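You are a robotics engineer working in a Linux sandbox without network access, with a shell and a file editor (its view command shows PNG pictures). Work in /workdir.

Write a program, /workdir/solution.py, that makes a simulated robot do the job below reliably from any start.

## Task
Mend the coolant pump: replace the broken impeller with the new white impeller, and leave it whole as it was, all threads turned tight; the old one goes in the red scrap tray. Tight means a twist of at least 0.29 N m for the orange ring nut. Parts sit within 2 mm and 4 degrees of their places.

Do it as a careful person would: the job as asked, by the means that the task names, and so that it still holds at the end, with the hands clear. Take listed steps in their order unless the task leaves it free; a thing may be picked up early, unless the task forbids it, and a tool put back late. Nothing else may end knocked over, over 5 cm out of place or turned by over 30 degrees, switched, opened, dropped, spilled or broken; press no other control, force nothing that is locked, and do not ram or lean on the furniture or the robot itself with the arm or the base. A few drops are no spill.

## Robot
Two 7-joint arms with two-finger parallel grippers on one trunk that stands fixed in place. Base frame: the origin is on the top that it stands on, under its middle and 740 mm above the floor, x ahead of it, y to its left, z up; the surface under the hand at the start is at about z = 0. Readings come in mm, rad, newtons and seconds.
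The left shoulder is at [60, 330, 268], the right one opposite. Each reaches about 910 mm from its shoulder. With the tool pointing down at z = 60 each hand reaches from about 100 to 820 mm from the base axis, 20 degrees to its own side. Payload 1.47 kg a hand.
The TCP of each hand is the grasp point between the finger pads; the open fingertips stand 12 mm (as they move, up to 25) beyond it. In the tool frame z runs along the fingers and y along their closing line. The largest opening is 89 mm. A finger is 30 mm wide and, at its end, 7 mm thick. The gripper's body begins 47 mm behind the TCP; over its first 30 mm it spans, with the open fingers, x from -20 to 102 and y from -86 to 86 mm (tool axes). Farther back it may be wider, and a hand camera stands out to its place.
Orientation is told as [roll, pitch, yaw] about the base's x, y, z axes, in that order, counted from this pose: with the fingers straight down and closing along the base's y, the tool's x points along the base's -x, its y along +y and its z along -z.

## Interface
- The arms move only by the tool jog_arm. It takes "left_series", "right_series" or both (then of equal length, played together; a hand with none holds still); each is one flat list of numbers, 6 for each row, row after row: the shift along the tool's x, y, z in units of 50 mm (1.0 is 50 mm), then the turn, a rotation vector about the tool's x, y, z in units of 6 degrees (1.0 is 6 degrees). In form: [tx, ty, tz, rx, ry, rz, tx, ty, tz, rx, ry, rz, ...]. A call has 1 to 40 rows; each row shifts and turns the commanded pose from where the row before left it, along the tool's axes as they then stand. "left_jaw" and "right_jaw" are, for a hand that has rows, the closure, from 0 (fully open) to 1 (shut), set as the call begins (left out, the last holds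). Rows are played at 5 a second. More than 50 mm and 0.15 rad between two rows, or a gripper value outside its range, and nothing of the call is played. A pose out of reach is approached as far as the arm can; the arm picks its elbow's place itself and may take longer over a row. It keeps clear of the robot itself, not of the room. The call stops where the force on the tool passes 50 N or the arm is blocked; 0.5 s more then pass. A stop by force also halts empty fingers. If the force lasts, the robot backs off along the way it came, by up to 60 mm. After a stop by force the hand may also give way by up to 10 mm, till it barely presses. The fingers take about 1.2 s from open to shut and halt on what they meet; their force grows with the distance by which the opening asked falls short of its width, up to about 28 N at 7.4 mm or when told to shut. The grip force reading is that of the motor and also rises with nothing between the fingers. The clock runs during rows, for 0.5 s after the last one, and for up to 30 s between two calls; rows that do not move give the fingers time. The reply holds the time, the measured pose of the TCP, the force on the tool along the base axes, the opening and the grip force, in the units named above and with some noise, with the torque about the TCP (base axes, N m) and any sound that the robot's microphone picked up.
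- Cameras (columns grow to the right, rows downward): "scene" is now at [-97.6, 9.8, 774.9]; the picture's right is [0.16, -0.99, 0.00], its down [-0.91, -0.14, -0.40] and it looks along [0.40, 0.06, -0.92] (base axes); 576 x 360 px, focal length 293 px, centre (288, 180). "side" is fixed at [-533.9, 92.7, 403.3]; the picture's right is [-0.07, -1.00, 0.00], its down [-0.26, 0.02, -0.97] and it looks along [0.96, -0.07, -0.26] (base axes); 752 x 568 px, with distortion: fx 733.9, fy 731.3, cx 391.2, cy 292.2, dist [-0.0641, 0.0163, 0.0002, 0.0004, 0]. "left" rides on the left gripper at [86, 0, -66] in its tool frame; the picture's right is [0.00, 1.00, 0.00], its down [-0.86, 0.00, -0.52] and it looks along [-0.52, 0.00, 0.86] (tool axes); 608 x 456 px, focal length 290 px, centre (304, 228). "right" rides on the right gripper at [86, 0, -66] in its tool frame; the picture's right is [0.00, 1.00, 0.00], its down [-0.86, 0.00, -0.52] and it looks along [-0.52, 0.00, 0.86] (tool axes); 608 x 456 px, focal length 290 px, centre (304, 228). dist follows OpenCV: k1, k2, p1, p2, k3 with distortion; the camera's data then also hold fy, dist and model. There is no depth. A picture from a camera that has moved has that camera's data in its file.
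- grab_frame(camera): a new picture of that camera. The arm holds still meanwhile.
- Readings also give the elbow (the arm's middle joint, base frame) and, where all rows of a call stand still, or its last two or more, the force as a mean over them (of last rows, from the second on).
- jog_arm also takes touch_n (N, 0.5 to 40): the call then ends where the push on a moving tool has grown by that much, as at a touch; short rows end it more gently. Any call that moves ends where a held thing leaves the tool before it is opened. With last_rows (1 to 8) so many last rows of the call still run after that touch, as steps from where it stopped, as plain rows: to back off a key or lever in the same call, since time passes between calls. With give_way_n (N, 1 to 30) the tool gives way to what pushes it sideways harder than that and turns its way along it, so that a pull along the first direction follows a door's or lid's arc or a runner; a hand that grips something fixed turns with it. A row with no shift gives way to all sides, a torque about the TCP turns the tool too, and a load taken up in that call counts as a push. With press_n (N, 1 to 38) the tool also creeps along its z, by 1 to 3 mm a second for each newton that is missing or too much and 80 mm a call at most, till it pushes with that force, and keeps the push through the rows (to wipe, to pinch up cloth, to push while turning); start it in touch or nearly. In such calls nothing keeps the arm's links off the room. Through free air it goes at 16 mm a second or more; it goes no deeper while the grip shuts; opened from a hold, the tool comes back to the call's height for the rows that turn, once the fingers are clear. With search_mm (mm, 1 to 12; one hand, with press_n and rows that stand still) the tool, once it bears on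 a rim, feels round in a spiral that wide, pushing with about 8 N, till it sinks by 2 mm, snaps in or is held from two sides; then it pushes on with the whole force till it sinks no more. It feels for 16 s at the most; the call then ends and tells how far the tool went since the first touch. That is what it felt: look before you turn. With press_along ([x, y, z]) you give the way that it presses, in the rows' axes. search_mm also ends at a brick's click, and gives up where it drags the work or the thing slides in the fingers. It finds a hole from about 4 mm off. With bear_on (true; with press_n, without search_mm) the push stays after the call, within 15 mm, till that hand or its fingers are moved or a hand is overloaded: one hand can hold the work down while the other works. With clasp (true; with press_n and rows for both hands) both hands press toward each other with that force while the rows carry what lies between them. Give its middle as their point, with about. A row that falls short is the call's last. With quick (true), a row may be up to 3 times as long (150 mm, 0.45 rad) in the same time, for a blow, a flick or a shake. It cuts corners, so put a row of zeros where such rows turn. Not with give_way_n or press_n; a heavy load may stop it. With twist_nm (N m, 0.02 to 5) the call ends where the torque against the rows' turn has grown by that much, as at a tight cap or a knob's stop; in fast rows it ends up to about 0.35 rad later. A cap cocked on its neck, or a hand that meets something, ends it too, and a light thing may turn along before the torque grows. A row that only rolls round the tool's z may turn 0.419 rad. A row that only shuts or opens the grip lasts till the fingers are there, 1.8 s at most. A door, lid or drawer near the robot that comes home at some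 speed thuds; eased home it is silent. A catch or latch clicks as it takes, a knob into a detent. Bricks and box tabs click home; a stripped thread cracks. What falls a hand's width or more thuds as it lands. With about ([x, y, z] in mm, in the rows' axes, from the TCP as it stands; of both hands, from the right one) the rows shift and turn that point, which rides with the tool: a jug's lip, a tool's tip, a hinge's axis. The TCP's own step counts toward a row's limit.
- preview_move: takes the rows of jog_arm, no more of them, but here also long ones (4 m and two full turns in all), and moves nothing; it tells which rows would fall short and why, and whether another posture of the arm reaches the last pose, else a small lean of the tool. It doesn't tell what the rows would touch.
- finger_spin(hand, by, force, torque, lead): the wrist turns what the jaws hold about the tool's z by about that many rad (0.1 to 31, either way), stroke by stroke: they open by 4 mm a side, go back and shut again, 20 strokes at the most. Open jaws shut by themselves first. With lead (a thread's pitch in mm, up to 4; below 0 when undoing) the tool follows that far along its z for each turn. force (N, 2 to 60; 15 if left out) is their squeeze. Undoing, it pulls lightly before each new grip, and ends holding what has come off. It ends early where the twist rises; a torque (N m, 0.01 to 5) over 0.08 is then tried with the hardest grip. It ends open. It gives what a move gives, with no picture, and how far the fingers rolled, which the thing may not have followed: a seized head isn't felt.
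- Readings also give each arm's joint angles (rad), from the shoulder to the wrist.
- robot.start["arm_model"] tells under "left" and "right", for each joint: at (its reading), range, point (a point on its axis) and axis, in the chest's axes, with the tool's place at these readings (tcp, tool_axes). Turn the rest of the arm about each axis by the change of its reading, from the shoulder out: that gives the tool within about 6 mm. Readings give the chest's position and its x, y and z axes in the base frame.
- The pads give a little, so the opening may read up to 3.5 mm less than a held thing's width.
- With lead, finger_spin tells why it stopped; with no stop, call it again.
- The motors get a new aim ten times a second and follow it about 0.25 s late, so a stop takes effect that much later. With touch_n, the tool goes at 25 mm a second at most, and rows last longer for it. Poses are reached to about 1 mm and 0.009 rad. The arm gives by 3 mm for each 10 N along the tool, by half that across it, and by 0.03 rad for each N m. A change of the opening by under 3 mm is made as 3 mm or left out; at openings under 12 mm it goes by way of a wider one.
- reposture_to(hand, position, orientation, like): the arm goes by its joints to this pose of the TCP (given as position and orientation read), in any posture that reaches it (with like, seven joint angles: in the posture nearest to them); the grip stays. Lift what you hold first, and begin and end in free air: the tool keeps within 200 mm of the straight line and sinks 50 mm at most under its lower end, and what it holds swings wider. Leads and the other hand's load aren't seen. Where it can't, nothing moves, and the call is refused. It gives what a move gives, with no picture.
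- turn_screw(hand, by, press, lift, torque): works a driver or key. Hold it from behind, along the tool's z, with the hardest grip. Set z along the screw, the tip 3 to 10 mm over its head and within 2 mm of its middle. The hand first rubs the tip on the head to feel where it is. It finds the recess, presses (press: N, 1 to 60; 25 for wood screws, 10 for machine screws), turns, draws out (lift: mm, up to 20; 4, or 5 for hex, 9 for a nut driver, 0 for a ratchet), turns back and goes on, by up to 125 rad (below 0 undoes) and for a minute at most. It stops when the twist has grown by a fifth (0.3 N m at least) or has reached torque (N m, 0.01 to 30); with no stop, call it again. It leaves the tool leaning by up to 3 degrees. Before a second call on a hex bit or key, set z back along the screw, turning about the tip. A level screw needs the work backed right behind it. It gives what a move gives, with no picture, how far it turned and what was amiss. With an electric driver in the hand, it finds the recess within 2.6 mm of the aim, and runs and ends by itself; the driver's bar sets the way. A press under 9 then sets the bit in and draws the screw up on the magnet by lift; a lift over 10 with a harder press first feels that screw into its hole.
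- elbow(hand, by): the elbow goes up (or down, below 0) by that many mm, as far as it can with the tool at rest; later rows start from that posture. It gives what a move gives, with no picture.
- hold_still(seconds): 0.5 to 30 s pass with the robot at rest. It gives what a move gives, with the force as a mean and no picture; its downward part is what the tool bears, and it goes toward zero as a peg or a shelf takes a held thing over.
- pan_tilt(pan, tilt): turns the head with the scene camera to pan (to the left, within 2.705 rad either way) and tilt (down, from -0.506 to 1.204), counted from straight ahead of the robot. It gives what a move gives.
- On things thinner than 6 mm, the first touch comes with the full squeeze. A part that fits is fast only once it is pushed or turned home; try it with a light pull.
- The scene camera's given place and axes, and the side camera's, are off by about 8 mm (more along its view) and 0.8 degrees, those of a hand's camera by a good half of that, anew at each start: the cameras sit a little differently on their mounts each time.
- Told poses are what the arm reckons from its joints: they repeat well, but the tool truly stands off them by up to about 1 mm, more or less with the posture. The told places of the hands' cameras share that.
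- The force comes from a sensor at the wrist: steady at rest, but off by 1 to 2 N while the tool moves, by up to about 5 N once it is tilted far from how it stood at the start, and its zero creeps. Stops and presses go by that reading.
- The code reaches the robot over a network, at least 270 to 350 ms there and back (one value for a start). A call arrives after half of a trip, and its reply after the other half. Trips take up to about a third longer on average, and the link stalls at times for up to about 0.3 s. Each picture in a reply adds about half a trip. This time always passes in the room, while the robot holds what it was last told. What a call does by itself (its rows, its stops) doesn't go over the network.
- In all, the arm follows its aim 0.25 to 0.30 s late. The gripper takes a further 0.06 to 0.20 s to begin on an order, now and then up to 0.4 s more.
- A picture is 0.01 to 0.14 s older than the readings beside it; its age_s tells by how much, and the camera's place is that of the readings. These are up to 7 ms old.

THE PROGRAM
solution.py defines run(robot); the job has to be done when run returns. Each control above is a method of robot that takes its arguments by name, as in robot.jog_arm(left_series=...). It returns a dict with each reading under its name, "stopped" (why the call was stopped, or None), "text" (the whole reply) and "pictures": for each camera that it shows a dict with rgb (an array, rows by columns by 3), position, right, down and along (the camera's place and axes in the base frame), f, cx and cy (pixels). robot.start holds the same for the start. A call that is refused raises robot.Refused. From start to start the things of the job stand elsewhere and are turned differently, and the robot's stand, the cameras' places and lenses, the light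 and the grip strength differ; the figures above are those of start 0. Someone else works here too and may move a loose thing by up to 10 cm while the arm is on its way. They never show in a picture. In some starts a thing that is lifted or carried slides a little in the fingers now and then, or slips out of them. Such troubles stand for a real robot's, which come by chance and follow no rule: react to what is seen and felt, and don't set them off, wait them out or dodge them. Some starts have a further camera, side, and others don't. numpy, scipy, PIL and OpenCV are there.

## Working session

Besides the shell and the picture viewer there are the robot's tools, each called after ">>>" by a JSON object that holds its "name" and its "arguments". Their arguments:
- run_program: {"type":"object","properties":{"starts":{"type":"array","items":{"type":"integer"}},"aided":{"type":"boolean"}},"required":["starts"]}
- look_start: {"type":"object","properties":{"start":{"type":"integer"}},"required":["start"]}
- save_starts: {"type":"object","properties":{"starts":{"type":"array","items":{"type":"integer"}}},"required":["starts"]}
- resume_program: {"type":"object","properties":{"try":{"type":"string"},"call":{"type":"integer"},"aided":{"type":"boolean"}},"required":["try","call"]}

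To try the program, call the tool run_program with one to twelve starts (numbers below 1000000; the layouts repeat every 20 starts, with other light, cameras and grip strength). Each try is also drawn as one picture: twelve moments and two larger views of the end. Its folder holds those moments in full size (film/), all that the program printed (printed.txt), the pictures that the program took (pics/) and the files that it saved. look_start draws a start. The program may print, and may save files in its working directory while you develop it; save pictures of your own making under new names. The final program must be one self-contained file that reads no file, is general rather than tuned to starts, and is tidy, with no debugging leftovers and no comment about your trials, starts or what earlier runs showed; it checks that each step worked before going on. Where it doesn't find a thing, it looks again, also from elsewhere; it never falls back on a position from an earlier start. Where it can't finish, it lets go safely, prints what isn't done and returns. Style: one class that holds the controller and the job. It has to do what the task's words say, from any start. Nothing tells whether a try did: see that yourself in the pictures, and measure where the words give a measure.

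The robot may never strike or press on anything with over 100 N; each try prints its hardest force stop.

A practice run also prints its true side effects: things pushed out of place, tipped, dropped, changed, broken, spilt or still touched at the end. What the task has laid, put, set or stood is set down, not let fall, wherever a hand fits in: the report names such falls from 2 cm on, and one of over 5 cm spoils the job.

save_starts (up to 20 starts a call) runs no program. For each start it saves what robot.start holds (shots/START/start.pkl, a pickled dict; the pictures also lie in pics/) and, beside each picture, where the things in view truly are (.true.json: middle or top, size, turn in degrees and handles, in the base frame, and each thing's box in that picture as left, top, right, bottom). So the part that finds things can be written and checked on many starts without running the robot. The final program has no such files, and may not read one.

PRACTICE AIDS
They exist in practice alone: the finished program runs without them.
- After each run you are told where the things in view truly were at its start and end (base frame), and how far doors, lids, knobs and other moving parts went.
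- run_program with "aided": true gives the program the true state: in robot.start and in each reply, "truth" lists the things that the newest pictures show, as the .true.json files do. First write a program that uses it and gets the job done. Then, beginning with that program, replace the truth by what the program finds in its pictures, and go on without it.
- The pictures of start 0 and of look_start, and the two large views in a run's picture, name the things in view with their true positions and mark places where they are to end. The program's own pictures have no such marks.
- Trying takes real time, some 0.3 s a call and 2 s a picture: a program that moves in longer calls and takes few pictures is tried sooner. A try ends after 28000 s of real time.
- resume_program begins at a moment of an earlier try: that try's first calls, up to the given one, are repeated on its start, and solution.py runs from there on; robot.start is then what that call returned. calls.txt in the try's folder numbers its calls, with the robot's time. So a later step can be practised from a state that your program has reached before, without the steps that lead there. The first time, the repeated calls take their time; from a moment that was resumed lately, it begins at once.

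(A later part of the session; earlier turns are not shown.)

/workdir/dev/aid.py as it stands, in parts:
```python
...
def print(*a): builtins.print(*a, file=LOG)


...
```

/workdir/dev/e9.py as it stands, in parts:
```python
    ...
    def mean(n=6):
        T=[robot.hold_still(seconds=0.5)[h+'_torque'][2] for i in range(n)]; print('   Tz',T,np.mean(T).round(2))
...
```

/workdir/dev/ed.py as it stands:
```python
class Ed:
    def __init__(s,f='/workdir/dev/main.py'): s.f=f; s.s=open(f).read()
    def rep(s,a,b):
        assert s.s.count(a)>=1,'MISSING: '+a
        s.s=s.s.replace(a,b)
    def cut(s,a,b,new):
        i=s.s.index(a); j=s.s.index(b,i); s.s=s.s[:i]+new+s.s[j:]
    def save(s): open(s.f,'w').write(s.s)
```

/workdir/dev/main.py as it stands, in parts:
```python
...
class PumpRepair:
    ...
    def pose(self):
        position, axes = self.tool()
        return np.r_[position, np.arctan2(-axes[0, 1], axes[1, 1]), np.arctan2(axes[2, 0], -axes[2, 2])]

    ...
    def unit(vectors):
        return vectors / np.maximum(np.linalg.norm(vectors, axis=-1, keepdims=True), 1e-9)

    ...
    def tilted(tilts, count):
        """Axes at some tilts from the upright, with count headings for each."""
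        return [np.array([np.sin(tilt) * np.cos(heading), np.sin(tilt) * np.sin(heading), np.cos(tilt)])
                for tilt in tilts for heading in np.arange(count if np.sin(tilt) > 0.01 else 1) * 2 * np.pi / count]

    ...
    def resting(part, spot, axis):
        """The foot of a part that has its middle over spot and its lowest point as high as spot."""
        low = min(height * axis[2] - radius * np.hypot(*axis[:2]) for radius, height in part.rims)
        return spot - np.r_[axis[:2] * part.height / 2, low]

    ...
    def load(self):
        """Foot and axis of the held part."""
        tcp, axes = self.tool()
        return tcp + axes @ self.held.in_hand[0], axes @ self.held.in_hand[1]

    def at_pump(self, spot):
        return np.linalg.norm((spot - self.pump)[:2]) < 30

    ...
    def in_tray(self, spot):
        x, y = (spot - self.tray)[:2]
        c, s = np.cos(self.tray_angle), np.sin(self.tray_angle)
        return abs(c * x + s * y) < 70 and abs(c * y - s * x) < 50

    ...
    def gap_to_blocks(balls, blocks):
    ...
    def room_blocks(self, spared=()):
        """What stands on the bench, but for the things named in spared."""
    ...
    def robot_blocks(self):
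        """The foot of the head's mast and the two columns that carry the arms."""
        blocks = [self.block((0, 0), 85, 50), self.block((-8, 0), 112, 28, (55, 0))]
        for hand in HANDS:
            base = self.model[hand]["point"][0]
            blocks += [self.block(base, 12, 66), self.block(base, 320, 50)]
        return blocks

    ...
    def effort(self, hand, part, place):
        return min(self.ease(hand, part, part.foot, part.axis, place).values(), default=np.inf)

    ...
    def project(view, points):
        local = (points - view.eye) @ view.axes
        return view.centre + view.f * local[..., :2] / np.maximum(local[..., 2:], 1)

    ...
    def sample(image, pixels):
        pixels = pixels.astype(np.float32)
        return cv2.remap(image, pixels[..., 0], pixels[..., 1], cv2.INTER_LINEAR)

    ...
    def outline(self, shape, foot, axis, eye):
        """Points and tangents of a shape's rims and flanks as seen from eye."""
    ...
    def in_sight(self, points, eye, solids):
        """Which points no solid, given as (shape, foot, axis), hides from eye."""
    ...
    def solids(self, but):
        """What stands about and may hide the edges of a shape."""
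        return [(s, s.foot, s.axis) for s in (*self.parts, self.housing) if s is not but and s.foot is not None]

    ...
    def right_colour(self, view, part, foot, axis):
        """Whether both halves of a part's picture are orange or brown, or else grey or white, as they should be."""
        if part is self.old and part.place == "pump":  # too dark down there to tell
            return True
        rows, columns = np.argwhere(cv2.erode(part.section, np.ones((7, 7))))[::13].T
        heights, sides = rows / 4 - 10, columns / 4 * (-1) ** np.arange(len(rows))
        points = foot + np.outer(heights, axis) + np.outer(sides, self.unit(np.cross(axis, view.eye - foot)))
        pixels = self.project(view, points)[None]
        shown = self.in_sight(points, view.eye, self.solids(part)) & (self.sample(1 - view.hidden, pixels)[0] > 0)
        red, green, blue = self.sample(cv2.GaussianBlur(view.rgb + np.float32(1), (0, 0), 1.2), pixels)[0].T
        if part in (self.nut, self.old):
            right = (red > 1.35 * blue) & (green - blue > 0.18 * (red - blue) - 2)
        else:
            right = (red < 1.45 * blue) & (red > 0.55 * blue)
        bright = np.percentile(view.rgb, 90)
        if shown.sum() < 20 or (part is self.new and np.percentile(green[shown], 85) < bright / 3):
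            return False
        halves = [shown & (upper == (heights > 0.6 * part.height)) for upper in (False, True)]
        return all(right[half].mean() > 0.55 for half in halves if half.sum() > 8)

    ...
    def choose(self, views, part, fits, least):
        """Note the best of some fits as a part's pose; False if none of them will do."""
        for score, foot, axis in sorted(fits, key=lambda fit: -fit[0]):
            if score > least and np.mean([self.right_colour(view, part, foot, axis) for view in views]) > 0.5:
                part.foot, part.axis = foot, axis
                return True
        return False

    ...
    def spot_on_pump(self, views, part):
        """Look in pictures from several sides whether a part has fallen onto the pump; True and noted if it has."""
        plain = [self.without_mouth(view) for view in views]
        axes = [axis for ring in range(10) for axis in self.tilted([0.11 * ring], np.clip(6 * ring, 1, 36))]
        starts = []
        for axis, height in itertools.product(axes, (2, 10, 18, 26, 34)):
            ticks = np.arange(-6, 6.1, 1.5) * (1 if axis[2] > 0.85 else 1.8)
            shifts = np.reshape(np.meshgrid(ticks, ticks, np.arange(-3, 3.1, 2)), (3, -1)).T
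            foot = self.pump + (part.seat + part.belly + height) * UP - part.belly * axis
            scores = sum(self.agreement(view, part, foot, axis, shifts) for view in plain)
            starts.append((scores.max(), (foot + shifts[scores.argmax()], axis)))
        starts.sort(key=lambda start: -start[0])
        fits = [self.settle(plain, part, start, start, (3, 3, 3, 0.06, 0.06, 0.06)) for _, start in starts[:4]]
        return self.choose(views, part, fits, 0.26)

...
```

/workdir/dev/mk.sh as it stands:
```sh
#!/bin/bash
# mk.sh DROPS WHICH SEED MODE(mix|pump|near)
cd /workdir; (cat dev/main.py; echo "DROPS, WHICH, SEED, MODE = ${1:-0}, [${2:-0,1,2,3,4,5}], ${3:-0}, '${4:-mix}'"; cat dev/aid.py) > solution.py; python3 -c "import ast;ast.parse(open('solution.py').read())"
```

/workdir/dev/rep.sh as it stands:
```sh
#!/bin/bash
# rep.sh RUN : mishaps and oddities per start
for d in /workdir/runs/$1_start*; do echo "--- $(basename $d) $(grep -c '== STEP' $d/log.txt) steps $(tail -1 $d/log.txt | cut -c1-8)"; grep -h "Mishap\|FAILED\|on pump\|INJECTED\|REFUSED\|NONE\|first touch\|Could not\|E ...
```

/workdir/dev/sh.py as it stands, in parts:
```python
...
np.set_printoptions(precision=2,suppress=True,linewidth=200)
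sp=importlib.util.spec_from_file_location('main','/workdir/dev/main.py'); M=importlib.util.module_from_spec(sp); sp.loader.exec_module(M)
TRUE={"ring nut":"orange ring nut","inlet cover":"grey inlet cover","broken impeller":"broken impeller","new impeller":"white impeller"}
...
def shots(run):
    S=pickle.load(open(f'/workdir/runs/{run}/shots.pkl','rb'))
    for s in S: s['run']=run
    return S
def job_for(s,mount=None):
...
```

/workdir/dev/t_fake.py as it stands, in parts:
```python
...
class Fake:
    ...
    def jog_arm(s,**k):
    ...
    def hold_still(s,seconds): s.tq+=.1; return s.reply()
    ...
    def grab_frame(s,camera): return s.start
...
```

```bash
cd /workdir; cat > /tmp/v23.py <<'E'
import sys,time; sys.path.insert(0,'/workdir/dev')
from sh import *
def pct(j,view,part,foot,axis):
    rows, columns = np.argwhere(cv2.erode(part.section, np.ones((7, 7))))[::13].T
    heights, sides = rows / 4 - 10, columns / 4 * (-1) ** np.arange(len(rows))
    points = foot + np.outer(heights, axis) + np.outer(sides, j.unit(np.cross(axis, view.eye - foot)))
    pixels = j.project(view, points)[None]
    shown = j.in_sight(points, view.eye, j.solids(part)) & (j.sample(1 - view.hidden, pixels)[0] > 0)
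    g=j.sample(cv2.GaussianBlur(view.rgb + np.float32(1), (0, 0), 1.2), pixels)[0].T[1]
    return (np.percentile(g[shown],[15,50,85])/np.percentile(view.rgb,90)).round(2) if shown.any() else None
if sys.argv[1]=='a':
  for run,n in [('018_start19',154),('019_start13',163),('019_start2',185),('020_start31',137),('021_start33',137),('021_start20',180),('022_start43',202)]:
    S=[s for s in shots(run) if s['by'][-2:]==['look_for','look_round'] and s['n']>=n][:3]
    JV=[job_for(s) for s in S]; j=JV[0][0]; V=[v for _,v in JV]; p=j.new
    sc=[]; o=j.settle; j.settle=lambda *a,**k:(sc.append(o(*a,**k)),sc[-1])[1]
    j.spot_on_pump(V,p); b=max(sc,key=lambda x:x[0]); print(run,round(b[0],2),[pct(j,v,p,*b[1:]) for v in V],flush=True)
else:
  A={}
  for run in sorted(r.split('/')[-1] for a in ('015','019','021','022') for r in glob.glob(f'/workdir/runs/{a}*')):
    S=shots(run)
    for s,nx in zip(S,S[1:]):
        if s['by'][-1] in('put','reach_for') and s['parts']['new impeller'][0] is not None and not s['held'] and 'white impeller' in s['truth']:
            j,v=job_for(s); p=j.new; t=s['truth']['white impeller']
            if np.linalg.norm(p.foot+p.axis*26.5-t['centre'])<3 and np.linalg.norm((j.pose()[:3]-p.foot)[:2])<50 and (j.cover.foot is None or not j.at_pump(j.cover.foot)):
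                A.setdefault('seat' if abs(p.foot[2]-84)<3 else 'pump' if p.foot[2]>60 else 'bench',[]).append(pct(j,v,p,p.foot,p.axis))
  for k,a in A.items(): a=np.array([x for x in a if x is not None]); print(k,len(a),'min',a.min(0),'5%',np.percentile(a,5,axis=0),'med',np.median(a,0))
E
(OMP_NUM_THREADS=1 python /tmp/v23.py a & OMP_NUM_THREADS=1 python /tmp/v23.py b; wait) 2>&1 | sed 's/array//g'
```

```text
018_start19 0.34 [([0.68, 0.83, 1.01]), ([0.48, 0.67, 0.78]), ([0.51, 0.7 , 0.82])]
019_start13 0.27 [([0.17, 0.3 , 0.36]), ([0.04, 0.19, 0.61]), ([0.06, 0.12, 0.54])]
019_start2 0.29 [([0.68, 0.85, 0.9 ]), ([0.53, 0.7 , 0.82]), ([0.68, 0.8 , 0.88])]
bench 136 min [0.22 0.36 0.53] 5% [0.3  0.48 0.62] med [0.5  0.66 0.78]
seat 37 min [0.11 0.2  0.53] 5% [0.19 0.29 0.57] med [0.37 0.53 0.74]
pump 7 min [0.39 0.53 0.64] 5% [0.4  0.57 0.69] med [0.43 0.66 0.79]
020_start31 0.26 [([0.58, 0.74, 0.87]), ([0.47, 0.67, 0.75]), ([0.67, 0.78, 0.9 ])]
021_start33 0.36 [([0.64, 0.81, 0.95]), ([0.52, 0.65, 0.81]), ([0.69, 0.86, 0.98])]
021_start20 0.24 [([0.07, 0.26, 0.34]), ([0.04, 0.16, 0.39]), ([0.05, 0.16, 0.29])]
022_start43 0.44 [([0.62, 0.82, 1.02]), ([0.52, 0.67, 0.76]), ([0.72, 0.83, 0.94])]
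```

```bash
cd /workdir; python - <<'E'
import sys; sys.path.insert(0,'dev')
from ed import Ed
e=Ed('dev/main.py')
e.rep('''        bright = np.percentile(view.rgb, 90)
        if shown.sum() < 20 or (part is self.new and np.percentile(green[shown], 85) < bright / 3):
            return False
''','''        shaded = 85 if self.at_pump(foot) and foot[2] < part.seat + 8 else 60
        pale = 0.35 * np.percentile(view.rgb, 90)
        if shown.sum() < 20 or (part is self.new and np.percentile(green[shown], shaded) < pale):
            return False
''')
e.rep('''        return self.choose(views, part, fits, 0.26)''','''        return self.choose(views, part, fits, 0.62 * part.faint)''')
e.save()
E
cat > /tmp/v24.py <<'E'
# feasibility of lying parts near the pump, for variants of the rough grips
import sys,time; sys.path.insert(0,'/workdir/dev')
from sh import *
rng=np.random.default_rng(int(sys.argv[1])); C=[]
for k in (2,1,5,3,15,0):
    s=[x for x in shots(f'019_start{k}') if x['parts']['broken impeller'][2]=='tray' and x['parts']['inlet cover'][2]=='bench'][0]
    j,v=job_for(s); j.model=pickle.load(open(f"/workdir/shots/{k}/start.pkl",'rb'))['arm_model']; j.held=None
    p=j.new; p.foot=None; n=0
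    while n<14:
        spot=j.pump+np.r_[rng.uniform(-170,170,2),0]
        if np.linalg.norm(spot-j.pump)>170 or j.in_tray(spot): continue
        ax=j.tilted([p.rests[1+rng.integers(2)]],36)[rng.integers(36)]; foot=j.resting(p,spot,ax)
        p.foot=None; P,_=j.outline(p,foot,ax,spot+(0,1,300))
        if j.gap_to_blocks(np.c_[P,0*P[:,0]][None],j.room_blocks()+j.robot_blocks())[0]<-2: continue
        n+=1; p.foot,p.axis=foot,ax; j.rough=False; j.leans=M.LEANS
        if any(np.isfinite(j.effort(h,p,'pump')) for h in M.HANDS): r='S'
        else:
            j.rough=True; j.leans=M.LEANS+M.MORE_LEANS
            r='R' if any(np.isfinite(j.effort(h,p,'pump')) for h in M.HANDS) else '-'
        C.append((k,foot,ax,r))
        if r=='-': print(k,j.pump.round(),spot.round(),ax.round(2),'gap',j.gap_to_blocks(np.r_[spot+(0,0,1),0][None,None],j.room_blocks([p.name])).round(),j.gap_to_blocks(np.r_[spot+(0,0,1),0][None,None],j.robot_blocks()).round(),flush=True)
print(''.join(c[3] for c in C)); pickle.dump(C,open(f'/tmp/lying{sys.argv[1]}.pkl','wb'))
E
(OMP_NUM_THREADS=1 python /tmp/v24.py 1 & OMP_NUM_THREADS=1 python /tmp/v24.py 2; wait) 2>&1
```

```text
2 [227.  56.   0.] [379.  -8.   0.] [-0.74  0.43 -0.51] gap [0.] [304.]
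2 [227.  56.   0.] [108.  33.   0.] [-0.43 -0.74 -0.51] gap [56.] [41.]
2 [227.  56.   0.] [340.  17.   0.] [ 0.85 -0.15 -0.51] gap [28.] [266.]
Traceback (most recent call last):
  File "/tmp/v24.py", line 6, in <module>
    s=[x for x in shots(f'019_start{k}') if x['parts']['broken impeller'][2]=='tray' and x['parts']['inlet cover'][2]=='bench'][0]
      ~~~~~~~~~~~~~~~~~~~~~~~~~~~~~~~~~~~~~~~~~~~~~~~~~~~~~~~~~~~~~~~~~~~~~~~~~~~~~~~~~~~~~~~~~~~~~~~~~~~~~~~~~~~~~~~~~~~~~~~~~^^^
IndexError: list index out of range
2 [227.  56.   0.] [324. -49.   0.] [ 0.15 -0.85 -0.51] gap [2.] [253.]
Traceback (most recent call last):
  File "/tmp/v24.py", line 6, in <module>
    s=[x for x in shots(f'019_start{k}') if x['parts']['broken impeller'][2]=='tray' and x['parts']['inlet cover'][2]=='bench'][0]
      ~~~~~~~~~~~~~~~~~~~~~~~~~~~~~~~~~~~~~~~~~~~~~~~~~~~~~~~~~~~~~~~~~~~~~~~~~~~~~~~~~~~~~~~~~~~~~~~~~~~~~~~~~~~~~~~~~~~~~~~~~^^^
IndexError: list index out of range
```

```bash
cd /workdir; sed -i "s/shots(f'019_start{k}')/shots(f'{R}_start{k}')/; s/for k in (2,1,5,3,15,0):/for R,k in (('019',2),('019',4),('019',5),('019',3),('019',15),('019',0)):/" /tmp/v24.py; (OMP_NUM_THREADS=1 python /tmp/v24.py 1 & OMP_NUM_THREADS=1 python /tmp/v24.py 2; wait) 2>&1
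```

```text
2 [227.  56.   0.] [379.  -8.   0.] [-0.74  0.43 -0.51] gap [0.] [304.]
2 [227.  56.   0.] [108.  33.   0.] [-0.43 -0.74 -0.51] gap [56.] [41.]
2 [227.  56.   0.] [324. -49.   0.] [ 0.15 -0.85 -0.51] gap [2.] [253.]
2 [227.  56.   0.] [340.  17.   0.] [ 0.85 -0.15 -0.51] gap [28.] [266.]
5 [ 170. -150.    0.] [ 120. -255.    0.] [-0.95  0.17  0.26] gap [55.] [30.]
5 [ 170. -150.    0.] [ 89. -31.   0.] [-0.84 -0.48  0.26] gap [33.] [24.]
5 [ 170. -150.    0.] [ 61. -48.   0.] [-0.66 -0.55 -0.51] gap [51.] [22.]
5 [ 170. -150.    0.] [  59. -255.    0.] [-0.85 -0.15 -0.51] gap [88.] [9.]
5 [ 170. -150.    0.] [ 142. -229.    0.] [-0.17 -0.95  0.26] gap [24.] [64.]
5 [ 170. -150.    0.] [ 61. -69.   0.] [ 0.43  0.74 -0.51] gap [49.] [42.]
3 [169.  -0.   0.] [105. -16.   0.] [-0.33 -0.91  0.26] gap [22.] [32.]
3 [169.  -0.   0.] [155. 115.   0.] [ 0.81  0.29 -0.51] gap [28.] [130.]
3 [169.  -0.   0.] [92. 26.  0.] [ 0.17 -0.95  0.26] gap [36.] [24.]
Traceback (most recent call last):
  File "/tmp/v24.py", line 6, in <module>
    s=[x for x in shots(f'{R}_start{k}') if x['parts']['broken impeller'][2]=='tray' and x['parts']['inlet cover'][2]=='bench'][0]
      ~~~~~~~~~~~~~~~~~~~~~~~~~~~~~~~~~~~~~~~~~~~~~~~~~~~~~~~~~~~~~~~~~~~~~~~~~~~~~~~~~~~~~~~~~~~~~~~~~~~~~~~~~~~~~~~~~~~~~~~~~^^^
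IndexError: list index out of range
Traceback (most recent call last):
  File "/tmp/v24.py", line 6, in <module>
    s=[x for x in shots(f'{R}_start{k}') if x['parts']['broken impeller'][2]=='tray' and x['parts']['inlet cover'][2]=='bench'][0]
      ~~~~~~~~~~~~~~~~~~~~~~~~~~~~~~~~~~~~~~~~~~~~~~~~~~~~~~~~~~~~~~~~~~~~~~~~~~~~~~~~~~~~~~~~~~~~~~~~~~~~~~~~~~~~~~~~~~~~~~~~~^^^
IndexError: list index out of range
```

```bash
cd /workdir; python dev/t_fake.py 5 2>&1 | tail -2 | cut -c1-100; bash dev/mk.sh 2 0,1,2,3,4,5 5 mix
```

```text
l [170, -150] c1.5  | W 298 | W 298 | W 298 | W 298 | l [293, -59] c0.7  | l [170, -150] c0.0  | l [
time 299 cpu 18
```

>>> {"name": "run_program", "arguments": {"starts": [38,43], "aided": true}}

```text
start 38: the program ran to its end; ended at 684 s after 367 calls; force stops 0; side effects: none; picture: runs/023_start38/film.png
truly, at the start (base frame, mm): white impeller middle [310.0, -117.0, 27.0], turned -110.0 degrees; grey inlet cover middle [170.0, -50.0, 135.0], turned -90.0 degrees; orange ring nut middle [170.0, -50.0, 120.0], turned -90.0 degrees; red scrap tray top [170.0, 170.0, 4.0], turned -90.0 degrees; leaflet middle [494.0, 220.0, 133.0], turned -81.0 degrees; red scrap tray middle [170.0, 170.0, 15.0], turned -90.0 degrees
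truly, at the end (base frame, mm): white impeller middle [170.0, -50.0, 111.0], turned -109.0 degrees; grey inlet cover middle [170.0, -50.0, 135.0], turned 152.0 degrees; orange ring nut middle [170.0, -50.0, 120.0], turned -46.0 degrees; broken impeller middle [168.0, 173.0, 31.0], turned -89.0 degrees; red scrap tray top [170.0, 170.0, 4.0], turned -90.0 degrees
done 684

start 43: the program ran to its end; ended at 789 s after 440 calls; force stops 0; side effects: none; picture: runs/023_start43/film.png
truly, at the start (base frame, mm): white impeller middle [195.0, -133.0, 27.0], turned 155.0 degrees; grey inlet cover middle [170.0, 0.0, 135.0], turned -90.0 degrees; orange ring nut middle [170.0, 0.0, 120.0], turned -90.0 degrees; red scrap tray top [170.0, 220.0, 4.0], turned -90.0 degrees; leaflet middle [450.0, 357.0, 133.0], turned -64.0 degrees; red scrap tray middle [170.0, 220.0, 15.0], turned -90.0 degrees
truly, at the end (base frame, mm): white impeller middle [170.0, 0.0, 111.0], turned -2.0 degrees; grey inlet cover middle [171.0, 0.0, 135.0], turned -90.0 degrees; orange ring nut middle [170.0, 0.0, 120.0], turned -75.0 degrees; broken impeller middle [171.0, 221.0, 31.0], turned -162.0 degrees; red scrap tray top [170.0, 220.0, 4.0], turned -90.0 degrees
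done 789
```

```bash
cd /workdir; bash dev/rep.sh 023; bash dev/mk.sh 0 0 5 mix
```

```text
--- 023_start38 14 steps cpu 90.1
#82 t=156 INJECTED DROP mix inlet cover [165.4 -67.3 217.9  -1.1  -0.5]
Mishap: (let go on purpose).
#97 t=174 on pump False inlet cover [0.13, 0.1, 0.18, 0.15] ([75.0, -172.0, 21.0], 0) cpu 22.3
   #184 jog_arm: the left tool went since the first touch: [-1.5, 1.5, 0.3]
#199 t=400 INJECTED DROP mix ring nut [167.5 -41.8 196.   -1.8  -0.4]
Mishap: (let go on purpose).
#214 t=420 on pump True ring nut [0.79, 0.79, 0.79, 0.79] mid [169. -42. 143.] tilt 36/36 err [-0.  -0.1  0.3] cpu 24.4
--- 023_start43 20 steps cpu 80.3
#104 t=197 INJECTED DROP mix broken impeller [178.   -0.  220.3  -0.3   0.6]
Mishap: (let go on purpose).
#117 t=215 on pump True broken impeller [0.3, 0.3, 0.3, 0.28] mid [169.  -2. 127.] tilt 11/10 err [ 0.9 -0.9 -0.2] cpu 9.5
#151 t=285 INJECTED DROP mix new impeller [172.8   2.  194.2  -1.2  -0.5]
Mishap: (let go on purpose).
#166 t=304 on pump False new impeller [0.19, 0.2, 0.19, 0.21] ([403.0, -132.0, 20.0], 75) cpu 10.3
#205 t=394 travel right NONE cpu 0.1
Mishap: there is no clear way for the new impeller to the pump.
#227 t=429 travel right NONE cpu 0.1
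Mishap: there is no clear way for the new impeller to the pump.
   #286 jog_arm: the right tool went since the first touch: [0.7, -0.3, 0.0] / stopped in row 2 (right hand): it sank and bears again, or is held from
```

>>> {"name": "run_program", "arguments": {"starts": [50,51,52,53,54,55,56,57,58,59,60,61], "aided": true}}

```text
start 50: the program ran to its end; ended at 525 s after 300 calls; force stops 0; side effects: none; picture: runs/024_start50/film.png
truly, at the start (base frame, mm): white impeller middle [286.0, -68.0, 27.0], turned -161.0 degrees; grey inlet cover middle [226.0, 57.0, 135.0], turned -135.0 degrees; orange ring nut middle [226.0, 57.0, 120.0], turned -135.0 degrees; red scrap tray top [382.0, 212.0, 4.0], turned -135.0 degrees; red scrap tray middle [382.0, 212.0, 15.0], turned -135.0 degrees; leaflet middle [589.0, 82.0, 133.0], turned -137.0 degrees
truly, at the end (base frame, mm): white impeller middle [227.0, 57.0, 111.0], turned -161.0 degrees; grey inlet cover middle [226.0, 57.0, 135.0], turned 71.0 degrees; orange ring nut middle [226.0, 57.0, 120.0], turned -167.0 degrees; broken impeller middle [380.0, 216.0, 31.0], turned -135.0 degrees; red scrap tray top [382.0, 212.0, 4.0], turned -135.0 degrees
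done 525

start 51: the program ran to its end; ended at 502 s after 290 calls; force stops 0; side effects: none; picture: runs/024_start51/film.png
truly, at the start (base frame, mm): white impeller middle [61.0, 82.0, 27.0], turned 72.0 degrees; grey inlet cover middle [226.0, 57.0, 135.0], turned -135.0 degrees; orange ring nut middle [226.0, 57.0, 120.0], turned -135.0 degrees; red scrap tray top [382.0, 212.0, 4.0], turned -135.0 degrees; leaflet middle [622.0, 60.0, 133.0], turned -131.0 degrees; red scrap tray middle [382.0, 212.0, 15.0], turned -135.0 degrees
truly, at the end (base frame, mm): white impeller middle [226.0, 57.0, 111.0], turned 76.0 degrees; grey inlet cover middle [226.0, 57.0, 135.0], turned -136.0 degrees; orange ring nut middle [226.0, 57.0, 120.0], turned -116.0 degrees; broken impeller middle [381.0, 213.0, 31.0], turned -135.0 degrees; red scrap tray top [382.0, 212.0, 4.0], turned -135.0 degrees
done 502

start 52: the program ran to its end; ended at 494 s after 288 calls; force stops 0; side effects: none; picture: runs/024_start52/film.png
truly, at the start (base frame, mm): white impeller middle [230.0, -70.0, 27.0], turned -135.0 degrees; grey inlet cover middle [156.0, -14.0, 135.0], turned -135.0 degrees; orange ring nut middle [156.0, -14.0, 120.0], turned -135.0 degrees; red scrap tray top [311.0, 142.0, 4.0], turned -135.0 degrees; leaflet middle [545.0, 3.0, 133.0], turned -119.0 degrees; red scrap tray middle [311.0, 142.0, 15.0], turned -135.0 degrees
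truly, at the end (base frame, mm): white impeller middle [156.0, -14.0, 111.0], turned -134.0 degrees; grey inlet cover middle [156.0, -14.0, 135.0], turned -166.0 degrees; orange ring nut middle [156.0, -14.0, 120.0], turned -154.0 degrees; broken impeller middle [307.0, 139.0, 31.0], turned -135.0 degrees; red scrap tray top [311.0, 142.0, 4.0], turned -135.0 degrees
done 494

start 53: the program ran to its end; ended at 697 s after 389 calls; force stops 0; side effects: none; picture: runs/024_start53/film.png
truly, at the start (base frame, mm): white impeller middle [284.0, -56.0, 27.0], turned -141.0 degrees; grey inlet cover middle [226.0, 57.0, 135.0], turned -135.0 degrees; orange ring nut middle [226.0, 57.0, 120.0], turned -135.0 degrees; broken impeller middle [226.0, 57.0, 111.0], turned -135.0 degrees; red scrap tray top [382.0, 212.0, 4.0], turned -135.0 degrees; red scrap tray middle [382.0, 212.0, 15.0], turned -135.0 degrees; leaflet middle [596.0, 116.0, 133.0], turned -132.0 degrees
truly, at the end (base frame, mm): white impeller middle [226.0, 57.0, 111.0], turned 115.0 degrees; grey inlet cover middle [226.0, 56.0, 135.0], turned 75.0 degrees; orange ring nut middle [226.0, 57.0, 120.0], turned -137.0 degrees; broken impeller middle [380.0, 216.0, 31.0], turned -135.0 degrees; red scrap tray top [382.0, 212.0, 4.0], turned -135.0 degrees
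done 696

start 54: the program ran to its end; ended at 573 s after 340 calls; force stops 0; side effects: none; picture: runs/024_start54/film.png
truly, at the start (base frame, mm): white impeller middle [128.0, 83.0, 27.0], turned 161.0 degrees; grey inlet cover middle [226.0, 57.0, 135.0], turned -135.0 degrees; orange ring nut middle [226.0, 57.0, 120.0], turned -135.0 degrees; red scrap tray top [382.0, 212.0, 4.0], turned -135.0 degrees; leaflet middle [639.0, 116.0, 133.0], turned -140.0 degrees; red scrap tray middle [382.0, 212.0, 15.0], turned -135.0 degrees
truly, at the end (base frame, mm): white impeller middle [226.0, 56.0, 111.0], turned 169.0 degrees; grey inlet cover middle [226.0, 56.0, 135.0], turned -134.0 degrees; orange ring nut middle [226.0, 57.0, 120.0], turned 173.0 degrees; broken impeller middle [380.0, 208.0, 31.0], turned -124.0 degrees; red scrap tray top [382.0, 212.0, 4.0], turned -135.0 degrees
done 573

start 55: the program ran to its end; ended at 645 s after 388 calls; force stops 0; side effects: none; picture: runs/024_start55/film.png
truly, at the start (base frame, mm): white impeller middle [181.0, -161.0, 27.0], turned -61.0 degrees; grey inlet cover middle [170.0, -50.0, 135.0], turned -90.0 degrees; orange ring nut middle [170.0, -50.0, 120.0], turned -90.0 degrees; red scrap tray top [170.0, 170.0, 4.0], turned -90.0 degrees; leaflet middle [446.0, 292.0, 133.0], turned -72.0 degrees; red scrap tray middle [170.0, 170.0, 15.0], turned -90.0 degrees
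truly, at the end (base frame, mm): white impeller middle [170.0, -50.0, 111.0], turned -80.0 degrees; grey inlet cover middle [171.0, -50.0, 135.0], turned -87.0 degrees; orange ring nut middle [170.0, -50.0, 120.0], turned -54.0 degrees; broken impeller middle [172.0, 171.0, 31.0], turned -80.0 degrees; red scrap tray top [170.0, 170.0, 4.0], turned -90.0 degrees
done 644

start 56: the program ran to its end; ended at 509 s after 298 calls; force stops 0; side effects: none; picture: runs/024_start56/film.png
truly, at the start (base frame, mm): white impeller middle [131.0, 68.0, 27.0], turned 39.0 degrees; grey inlet cover middle [297.0, 127.0, 135.0], turned -135.0 degrees; orange ring nut middle [297.0, 127.0, 120.0], turned -135.0 degrees; broken impeller middle [297.0, 127.0, 111.0], turned -135.0 degrees; red scrap tray top [452.0, 283.0, 4.0], turned -135.0 degrees; red scrap tray middle [452.0, 283.0, 15.0], turned -135.0 degrees; leaflet middle [677.0, 178.0, 133.0], turned -126.0 degrees
truly, at the end (base frame, mm): white impeller middle [297.0, 127.0, 111.0], turned 39.0 degrees; grey inlet cover middle [297.0, 127.0, 135.0], turned -136.0 degrees; orange ring nut middle [297.0, 127.0, 120.0], turned -176.0 degrees; broken impeller middle [453.0, 280.0, 31.0], turned -135.0 degrees; red scrap tray top [452.0, 283.0, 4.0], turned -135.0 degrees
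done 509

start 57: the program ran to its end; ended at 482 s after 287 calls; force stops 0; side effects: none; picture: runs/024_start57/film.png
truly, at the start (base frame, mm): white impeller middle [335.0, -81.0, 27.0], turned -87.0 degrees; grey inlet cover middle [170.0, -50.0, 135.0], turned -90.0 degrees; orange ring nut middle [170.0, -50.0, 120.0], turned -90.0 degrees; red scrap tray top [170.0, 170.0, 4.0], turned -90.0 degrees; leaflet middle [473.0, 185.0, 133.0], turned -73.0 degrees; red scrap tray middle [170.0, 170.0, 15.0], turned -90.0 degrees
truly, at the end (base frame, mm): white impeller middle [170.0, -50.0, 111.0], turned -87.0 degrees; grey inlet cover middle [170.0, -50.0, 135.0], turned -119.0 degrees; orange ring nut middle [170.0, -50.0, 120.0], turned -100.0 degrees; broken impeller middle [172.0, 169.0, 31.0], turned -90.0 degrees; red scrap tray top [170.0, 170.0, 4.0], turned -90.0 degrees
done 482

start 58: the program ran to its end; ended at 459 s after 289 calls; force stops 0; side effects: none; picture: runs/024_start58/film.png
truly, at the start (base frame, mm): white impeller middle [310.0, -117.0, 27.0], turned -110.0 degrees; grey inlet cover middle [170.0, -50.0, 135.0], turned -90.0 degrees; orange ring nut middle [170.0, -50.0, 120.0], turned -90.0 degrees; red scrap tray top [170.0, 170.0, 4.0], turned -90.0 degrees; leaflet middle [494.0, 220.0, 133.0], turned -81.0 degrees; red scrap tray middle [170.0, 170.0, 15.0], turned -90.0 degrees
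truly, at the end (base frame, mm): white impeller middle [170.0, -50.0, 111.0], turned -110.0 degrees; grey inlet cover middle [170.0, -50.0, 135.0], turned -89.0 degrees; orange ring nut middle [170.0, -50.0, 120.0], turned -141.0 degrees; broken impeller middle [172.0, 172.0, 31.0], turned -90.0 degrees; red scrap tray top [170.0, 170.0, 4.0], turned -90.0 degrees
done 459

start 59: the program ran to its end; ended at 543 s after 309 calls; force stops 0; side effects: none; picture: runs/024_start59/film.png
truly, at the start (base frame, mm): white impeller middle [39.0, -97.0, 27.0], turned 95.0 degrees; grey inlet cover middle [170.0, -50.0, 135.0], turned -90.0 degrees; orange ring nut middle [170.0, -50.0, 120.0], turned -90.0 degrees; red scrap tray top [170.0, 170.0, 4.0], turned -90.0 degrees; leaflet middle [433.0, 291.0, 133.0], turned -62.0 degrees; red scrap tray middle [170.0, 170.0, 15.0], turned -90.0 degrees
truly, at the end (base frame, mm): white impeller middle [170.0, -50.0, 111.0], turned 97.0 degrees; grey inlet cover middle [170.0, -49.0, 135.0], turned -88.0 degrees; orange ring nut middle [170.0, -50.0, 120.0], turned -84.0 degrees; broken impeller middle [172.0, 171.0, 31.0], turned -90.0 degrees; red scrap tray top [170.0, 170.0, 4.0], turned -90.0 degrees
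done 543

start 60: the program ran to its end; ended at 514 s after 307 calls; force stops 0; side effects: none; picture: runs/024_start60/film.png
truly, at the start (base frame, mm): white impeller middle [103.0, -179.0, 27.0], turned -156.0 degrees; grey inlet cover middle [226.0, 57.0, 135.0], turned -135.0 degrees; orange ring nut middle [226.0, 57.0, 120.0], turned -135.0 degrees; broken impeller middle [226.0, 57.0, 111.0], turned -135.0 degrees; red scrap tray top [382.0, 212.0, 4.0], turned -135.0 degrees; leaflet middle [591.0, 56.0, 133.0], turned -139.0 degrees; red scrap tray middle [382.0, 212.0, 15.0], turned -135.0 degrees
truly, at the end (base frame, mm): white impeller middle [227.0, 56.0, 111.0], turned -159.0 degrees; grey inlet cover middle [226.0, 57.0, 135.0], turned -140.0 degrees; orange ring nut middle [226.0, 57.0, 120.0], turned -157.0 degrees; broken impeller middle [381.0, 209.0, 31.0], turned -135.0 degrees; red scrap tray top [382.0, 212.0, 4.0], turned -135.0 degrees
done 514

start 61: the program ran to its end; ended at 509 s after 301 calls; force stops 0; side effects: none; picture: runs/024_start61/film.png
truly, at the start (base frame, mm): white impeller middle [162.0, 111.0, 27.0], turned 162.0 degrees; grey inlet cover middle [156.0, -14.0, 135.0], turned -135.0 degrees; orange ring nut middle [156.0, -14.0, 120.0], turned -135.0 degrees; red scrap tray top [311.0, 142.0, 4.0], turned -135.0 degrees; leaflet middle [562.0, 28.0, 133.0], turned -130.0 degrees; red scrap tray middle [311.0, 142.0, 15.0], turned -135.0 degrees
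truly, at the end (base frame, mm): white impeller middle [155.0, -14.0, 111.0], turned -168.0 degrees; grey inlet cover middle [155.0, -15.0, 135.0], turned -136.0 degrees; orange ring nut middle [156.0, -14.0, 120.0], turned -127.0 degrees; broken impeller middle [308.0, 140.0, 31.0], turned -135.0 degrees; red scrap tray top [311.0, 142.0, 4.0], turned -135.0 degrees
done 508
```

```bash
cd /workdir; W=170 bash dev/rep.sh 024; grep -h "TIGHTEN" runs/024_start5[0-3]/log.txt | cut -c1-150; sed -n '/#19[0-9]/,/#23[0-9]/p' runs/023_start43/log.txt | cut -c1-190 | head -24
```

```text
--- 024_start50 12 steps cpu 33.8
#139 t=246 spot FAILED inlet cover [0.1, 0.11] mid [ 232. -117.   21.] tilt 0/0 err [12.1 77.3 -0.4]
Mishap: the inlet cover is not where it was.
   #167 jog_arm: the left tool went since the first touch: [-1.0, 1.4, 0.1]
   #190 jog_arm: the left tool went since the first touch: [0.0, 0.2, -0.3]
--- 024_start51 10 steps cpu 27.6
   #135 jog_arm: the left tool went since the first touch: [-1.1, 1.1, -0.8]
   #158 jog_arm: the left tool went since the first touch: [-0.1, 2.1, 0.3]
--- 024_start52 10 steps cpu 28.3
   #134 jog_arm: the left tool went since the first touch: [-0.1, 0.5, -17.3] / stopped in row 2 (left hand): it sank and bears again, or is held from two sides; the comm
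--- 024_start53 18 steps cpu 82.2
Mishap: the new impeller slipped out of the fingers.
Mishap: the new impeller slipped out of the fingers.
#174 t=336 lower FAILED high -9.2 F [ 0.2  0.2 -0.2]
Mishap: the new impeller slipped out of the fingers.
   #220 jog_arm: the right tool went since the first touch: [-0.2, -0.5, -17.6] / stopped in row 2 (right hand): it sank and bears again, or is held from two sides; the c
#230 t=449 spot FAILED inlet cover [0.11, 0.12] mid [ 232. -108.   20.] tilt 0/0 err [-70.2  -9.6  -0.5]
Mishap: the inlet cover is not where it was.
--- 024_start54 14 steps cpu 60.3
Mishap: the broken impeller slipped out of the fingers.
#115 t=196 on pump True broken impeller [0.57, 0.57, 0.57, 0.57] mid [226.  57. 111.] tilt 0/0 err [-0.4 -0.2 -0.3] cpu 8.6
Mishap: the new impeller slipped out of the fingers.
#161 t=278 on pump False new impeller [0.23, 0.21, 0.24, 0.2] ([129.0, 95.0, 27.0], 0) cpu 12.1
--- 024_start55 17 steps cpu 65.3
Mishap: the broken impeller slipped out of the fingers.
#115 t=195 on pump True broken impeller [0.32, 0.33, 0.32, 0.32] mid [171. -49. 127.] tilt 11/10 err [-0.5  0.1 -0.1] cpu 12.7
Mishap: the new impeller slipped out of the fingers.
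Mishap: the new impeller slipped out of the fingers.
--- 024_start56 12 steps cpu 34.7
#139 t=253 spot FAILED inlet cover [0.04, 0.06] mid [ 169. -119.   20.] tilt 0/0 err [ 67.4 -18.8  -0.6]
Mishap: the inlet cover is not where it was.
--- 024_start57 10 steps cpu 26.3
--- 024_start58 10 steps cpu 27.6
   #134 jog_arm: the right tool went since the first touch: [-0.1, -0.3, -17.3] / stopped in row 2 (right hand): it sank and bears again, or is held from two sides; the c
   #157 jog_arm: the right tool went since the first touch: [0.6, -1.6, -4.0] / stopped in row 2 (right hand): it sank and bears again, or is held from two sides; the com
--- 024_start59 10 steps cpu 28.6
   #150 jog_arm: the left tool went since the first touch: [-0.3, 2.6, 0.2] / stopped in row 2 (left hand): it sank and bears again, or is held from two sides; the comman
   #173 jog_arm: the left tool went since the first touch: [-0.7, 0.3, -0.2]
--- 024_start60 12 steps cpu 34.3
Mishap: the new impeller slipped out of the fingers.
   #175 jog_arm: the left tool went since the first touch: [-1.1, 0.4, 0.0] / stopped in row 2 (left hand): it sank and bears again, or is held from two sides; the comman
--- 024_start61 12 steps cpu 36.2
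   #136 jog_arm: the left tool went since the first touch: [-0.3, 1.0, -17.5] / stopped in row 2 (left hand): it sank and bears again, or is held from two sides; the comm
#142 t=256 spot FAILED inlet cover [0.03, 0.06] mid [302.  -9.  21.] tilt 0/0 err [-49.2 -29.5  -0.5]
Mishap: the inlet cover is not where it was.
#263 t=478 TIGHTEN True [0.01, 0.19, 0.25, 0.4, 0.28, 0.25, 0.34, 0.28, -0.04, -0.14, 0.31, 0.75, 0.13]
#295 t=516 TIGHTEN True [0.01, 0.19, 0.18, 0.59, 0.22, 0.03, 0.41, 0.29, 0.15, 0.38, -0.1, 0.12, 0.5]
#253 t=455 TIGHTEN True [-0.01, 0.19, 0.31, 0.49, 0.3, 0.41, 0.45, 0.1, 0.03, 0.34, 0.13, 0.01, 0.35]
#285 t=494 TIGHTEN True [-0.01, 0.15, 0.2, 0.06, 0.61, 0.56, 0.14, 0.33, 0.46, 0.34, 0.36, 0.2, 0.09]
#251 t=446 TIGHTEN True [0.0, 0.01, 0.02, 0.3, 0.48, 0.28, 0.53, 0.19, -0.02, 0.28, 0.09, -0.22, -0.05]
#283 t=486 TIGHTEN True [0.01, 0.2, 0.85, 0.44, 0.69, 0.61, 0.37, 0.49, 0.24, 0.5, 0.18, 0.3, 0.0]
#352 t=649 TIGHTEN True [-0.01, 0.26, 0.32, 0.38, 0.44, 0.27, 0.25, 0.2, 0.03, 0.19, 0.06, 0.22, -0.01]
#384 t=688 TIGHTEN True [-0.01, 0.21, -0.03, 0.54, 0.46, 0.87, 0.27, 0.79, 0.57, 0.13, 0.55, 0.33, -0.11]
#191 t=370 lowered high 0.3 F [0.2 1.3 0.7]
#194 t=374 spot new impeller [0.84] mid [298.  10.  27.] tilt 0/0 err [ 0.8 -1.2  0.3]
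#194 t=374 == STEP bring the new impeller to the pump
   #195 elbow t=378.4 right p=[300.7, -0.4, 84.0]
#197 t=383 travel right [297.  10.  67.] [-41.  15.] cpu 0.1
#198 t=383 spot new impeller [0.79] mid [298.  10.  27.] tilt 0/0 err [ 0.7 -1.3  0. ]
#201 t=387 spot new impeller [0.82] mid [297.  10.  27.] tilt 0/0 err [ 0.1 -1.2 -0.1]
#203 t=391 closed new impeller 12.8 [-18.32   0.    62.79] F [0.1 0.3 0.1]
#205 t=394 travel right NONE cpu 0.1
Mishap: there is no clear way for the new impeller to the pump.
#205 t=394 == STEP set the new impeller down
#207 t=397 travel right [295.  13.  65.] [-41.  16.] cpu 0.5
#210 t=400 load new impeller [0.56, 0.58, 0.52] slid [0.  0.  0.1] mid [296.  13.  56.] tilt 0/0 err [ 0.1 -1.3  0.3]
#214 t=408 lowered high 0.2 F [0.1 0.4 0.4]
#217 t=412 spot new impeller [0.79] mid [297.  11.  27.] tilt 0/0 err [ 0.5 -1.8  0.1]
#217 t=412 == STEP bring the new impeller to the pump
#219 t=418 travel right [297.  11.  64.] [-41.   0.] cpu 0.2
#220 t=418 spot new impeller [0.7] mid [297.  11.  27.] tilt 0/0 err [ 0.7 -2.  -0.2]
#223 t=422 spot new impeller [0.76] mid [297.  11.  27.] tilt 0/0 err [ 0.7 -1.7 -0.4]
#225 t=426 closed new impeller 12.8 [ 0.05 -0.   63.92] F [0.5 0.4 0.7]
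#227 t=429 travel right NONE cpu 0.1
Mishap: there is no clear way for the new impeller to the pump.
#229 t=431 == STEP set the new impeller down
#231 t=434 travel right [296.  12.  64.] [-41.  -0.] cpu 0.5
```

```bash
cd /workdir; for f in dev/e[4-9].py; do echo "== $f"; head -c 700 $f; echo; done; grep -h "roll" runs/024_start57/log.txt | cut -c1-120
```

```text
== dev/e4.py
def run(robot):
    b=B(robot); h='left'; Y=rot(135)
    b.go(h,[310,-20,200],Y)
    b.go(h,[310,-20,50],Y,hold=2)
    b.T('c4',h)
    b.go(h,[310,-20,25],Y,step=2,touch_n=3)
    b.jaw(h,0.5)
    b.go(h,[310,-20,90],Y,hold=2)
    b.T('c5',h)
    b.go(h,[310,-20,200],Y)
    b.go(h,[226,57,180],Y,hold=2)
    b.T('i0',h)
    b.go(h,[226,57,147],Y,hold=2,jaw=0.65,touch_n=5)
    b.T('i1',h)
    b.jaw(h,1.0)
    b.T('i2',h)
    for i in range(4):
        b.go(h,[226,57,149+2*i],Y,hold=3)
    b.go(h,[226,57,210],Y,step=5,touch_n=15)
    b.T('i3',h);b.T('i3s')
    b.go(h,[382,212,210],Y)
    b.go(h,[382,212,80],Y,hold=2)
    b.T('i4',h)
    b.go(h,[382,212,55],Y,step=2,touch_n=3)
    b.jaw(h,0.5)
  
== dev/e5.py
def run(robot):
    b=B(robot); h='left'; Y=rot(135)
    M=pickle.loads(MODEL)
    b.call('pan_tilt','right',pan=0,tilt=1.15)
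    def rep(h,q):
        p,R,_,_=fk(M[h],q)
        try: b.call('reposture_to',h,hand=h,position=[float(x) for x in p],orientation=orient(R),like=[float(x) for x in q])
        except robot.Refused as e: print('REF',e)
    rep('right',[0.8,0.0,0.0,1.0,0,1.6,-2.0]); b.T('k0','scene')
    rep('right',[1.6,0.0,-0.8,0.7,0,1.6,-2.0]); b.T('k1','scene'); b.T('k1s')
    b.go(h,[103,-179,200],rot(180),hold=2)
    b.T('w0',h)
    b.go(h,[103,-179,100],rot(180),hold=2,jaw=0.5,step=15)
    b.go(h,[103,-179,60],rot(180),hold=2,jaw=0.5,step=15)
    b.T('w1',h); b.T('k2','scene');
== dev/e6.py
def run(robot):
    b=B(robot); h='left'; Y=rot(135)
    b.go(h,[90,-150,210],rot(200),jaw=0.6)
    p,R=b.pose(h)
    first=True
    for yaw in (180,225,270):
      for t in (0,-10,-20,-30):
        R1=tilt(yaw,t); g=np.array([56,-225,40.])-R1[:,2]*24; a=g-R1[:,2]*80
        rows=b.rows(p,R,a,R1,step=100,ang=0.4)+b.rows(a,R1,g,R1,step=20)
        r=robot.preview_move(left_series=rows)
        if first: print(r); first=False
        print(yaw,t,R1[:,2].round(2),len(rows)//6,r['text'][:300])

== dev/e7.py
def run(robot):
    b=B(robot); h='left'; Y=rot(135)
    b.go(h,[110,-120,210],tilt(225,-20),jaw=0.6)
    R1=tilt(225,-20); g=np.array([56,-225,41.])-R1[:,2]*24; a=g-R1[:,2]*60
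    b.go(h,a,R1,hold=2); b.T('g0',h)
    b.go(h,g,R1,hold=2,step=10,touch_n=5); b.T('g1',h)
    b.jaw(h,1); b.T('g2',h); b.T('g2s')
    b.go(h,g+[20,30,60],R1,hold=2); b.T('g3',h)
    off=R1.T@(np.array([56,-225,0.])-g)
    R2=tilt(135,-20); t=np.array([226,57,0.])-R2@off
    b.go(h,[150,-80,220],R1)
    b.go(h,t+[0,0,140],R2,hold=2); b.T('g4',h); b.T('g4s')
    b.go(h,t+[0,0,78],R2,step=3,touch_n=3); b.T('g5',h)
    b.jaw(h,0.7); b.T('g6',h)
    b.go(h,[226,57,200],R2); b.go(h,[226,57,180],Y,hold=2); b.T('g7',h)
    
== dev/e8.py
def run(robot):
    b=B(robot); h='left'
    def turn(a,dz=0,step=0.3,**kw):
        n=int(np.ceil(abs(a)/step))
        b.last=robot.jog_arm(left_series=[0,0,dz/n/50,0,0,a/n/np.radians(6)]*n+[0]*12,**kw); b.show(h,'turn %.2f'%a)
        return b.last['stopped']
    b.last=robot.jog_arm(left_series=[0,0,1.0/50,0,0,0]+[0]*18); b.show(h)
    for k in range(5):
        st=turn(2.2,2.2/np.pi,twist_nm=0.15)
        if not st: st=turn(2.2,2.2/np.pi,twist_nm=0.15)
        b.T('t%d'%k)
        if st: break
        b.jaw(h,0.2)
        turn(-4.4,0,step=0.41)
        b.jaw(h,0.6)
    for k in range(25):
        turn(0.05)
        if abs(b.last[h+'_torque'][2])>1.2: break
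    b.T('end')

== dev/e9.py
def run(robot):
    b=B(robot); h='left'
    def turn(a,dz=0,step=0.3,hold=2,**kw):
        n=int(np.ceil(abs(a)/step))
        b.last=robot.jog_arm(left_series=[0,0,dz/n/50,0,0,a/n/np.radians(6)]*n+[0]*6*hold,**kw); b.show(h,'turn %.2f'%a)
        return b.last['stopped']
    def mean(n=6):
        T=[robot.hold_still(seconds=0.5)[h+'_torque'][2] for i in range(n)]; print('   Tz',T,np.mean(T).round(2))
    turn(0.6)
    mean()
    b.call('finger_spin',h,hand=h,by=2.0,lead=2,force=28,torque=0.45); print(b.last['text'][-300:])
    b.T('a')
    b.jaw(h,0.6)
    for k in range(6):
        turn(0.015); mean(4)
    b.T('a')
    for k in range(10):
        turn(-0.025); mean(4)
    b.T('a')

#37 t=70 roll 5.80 stop=False z 137.4 F [-2.4 -2.5  3.3] T -0.05
#43 t=85 roll 5.80 stop=False z 140.5 F [-3.3 -0.3  1.4] T -0.05
#49 t=100 roll 5.80 stop=False z 141.8 F [-4.1 -0.3  1.3] T -0.04
#55 t=110 roll 2.08 stop=False z 143.4 F [ 0.5  1.9 -0.4] T -0.02
#194 t=342 roll -6.00 stop=False z 140.7 F [-3.1 -0.9  0.2] T 0.06
#201 t=359 roll -6.00 stop=False z 139.0 F [-0.1  2.6 -0.3] T 0.05
#208 t=374 roll -5.04 stop=False z 137.1 F [ 1.5 -0.8 -0.2] T 0.02
#209 t=377 roll -0.96 stop=False z 136.5 F [-3.2 -0.5  0.5] T 0.03
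#216 t=391 roll -5.00 stop=True z 137.1 F [ 0.1  3.8 -0.5] T -0.16
```

```bash
cd /workdir; tail -5 runs/024_start57/calls.txt; tail -5 runs/024_start53/calls.txt; grep "travel\|TIGHTEN" runs/024_start57/log.txt | tail -3;  grep "travel" runs/024_start53/log.txt | tail -1; cat > solution.py <<'E'
import numpy as np
def run(robot):
    s=robot.start
    h=min(("left","right"),key=lambda h:s[h+"_position"][2])
    def jog(rows,**k): return robot.jog_arm(**{h+"_series":rows,**{(h+"_jaw" if a=="jaw" else a):b for a,b in k.items()}})
    def yaw():
        r=robot.grab_frame(camera=h); return [o["yaw"] for o in r["truth"] if o["name"]=="orange ring nut" and "centre" in o]
    def T(n=3): return round(float(np.mean([robot.hold_still(seconds=0.5)[h+"_torque"][2] for _ in range(n)])),2)
    print(h,s[h+"_position"],"yaw",yaw())
    jog([0,0,0.1,0,0,0]*7)
    z=T(); 
    for way,name,n in ((1,"tighten",9),(-1,"undo",22)):
        jog([0.]*6,jaw=1.0); out=[]
        for i in range(n):
            jog([0,0,0,0,0,way*np.degrees(0.02)/6]); out.append((round(T()-z,2),*yaw()))
        print(name,out); jog([0.]*6,jaw=0.12)
E
```

```text
283 475.4 s jog_arm
284 475.8 s grab_frame
285 476.5 s preview_move
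286 479.2 s jog_arm
287 481.8 s reposture_to
385 690.0 s jog_arm
386 690.4 s grab_frame
387 691.2 s preview_move
388 693.9 s jog_arm
389 696.4 s reposture_to
#182 t=323 travel right [170. -51. 143.] [-41.   0.] cpu 0.0
#250 t=433 TIGHTEN True [0.01, 0.13, 0.11, 0.19, 0.28, 0.12, 0.4, 0.21, 0.24, 0.71, 0.39, 0.38, 0.39]
#282 t=474 TIGHTEN True [0.01, 0.77, 0.09, -0.04, 0.56, 0.03, 0.18, 0.12, -0.06, 0.41, 0.23, 0.4, 0.15]
#284 t=540 travel left [226.  56. 142.] [-178.    0.] cpu 0.0
```

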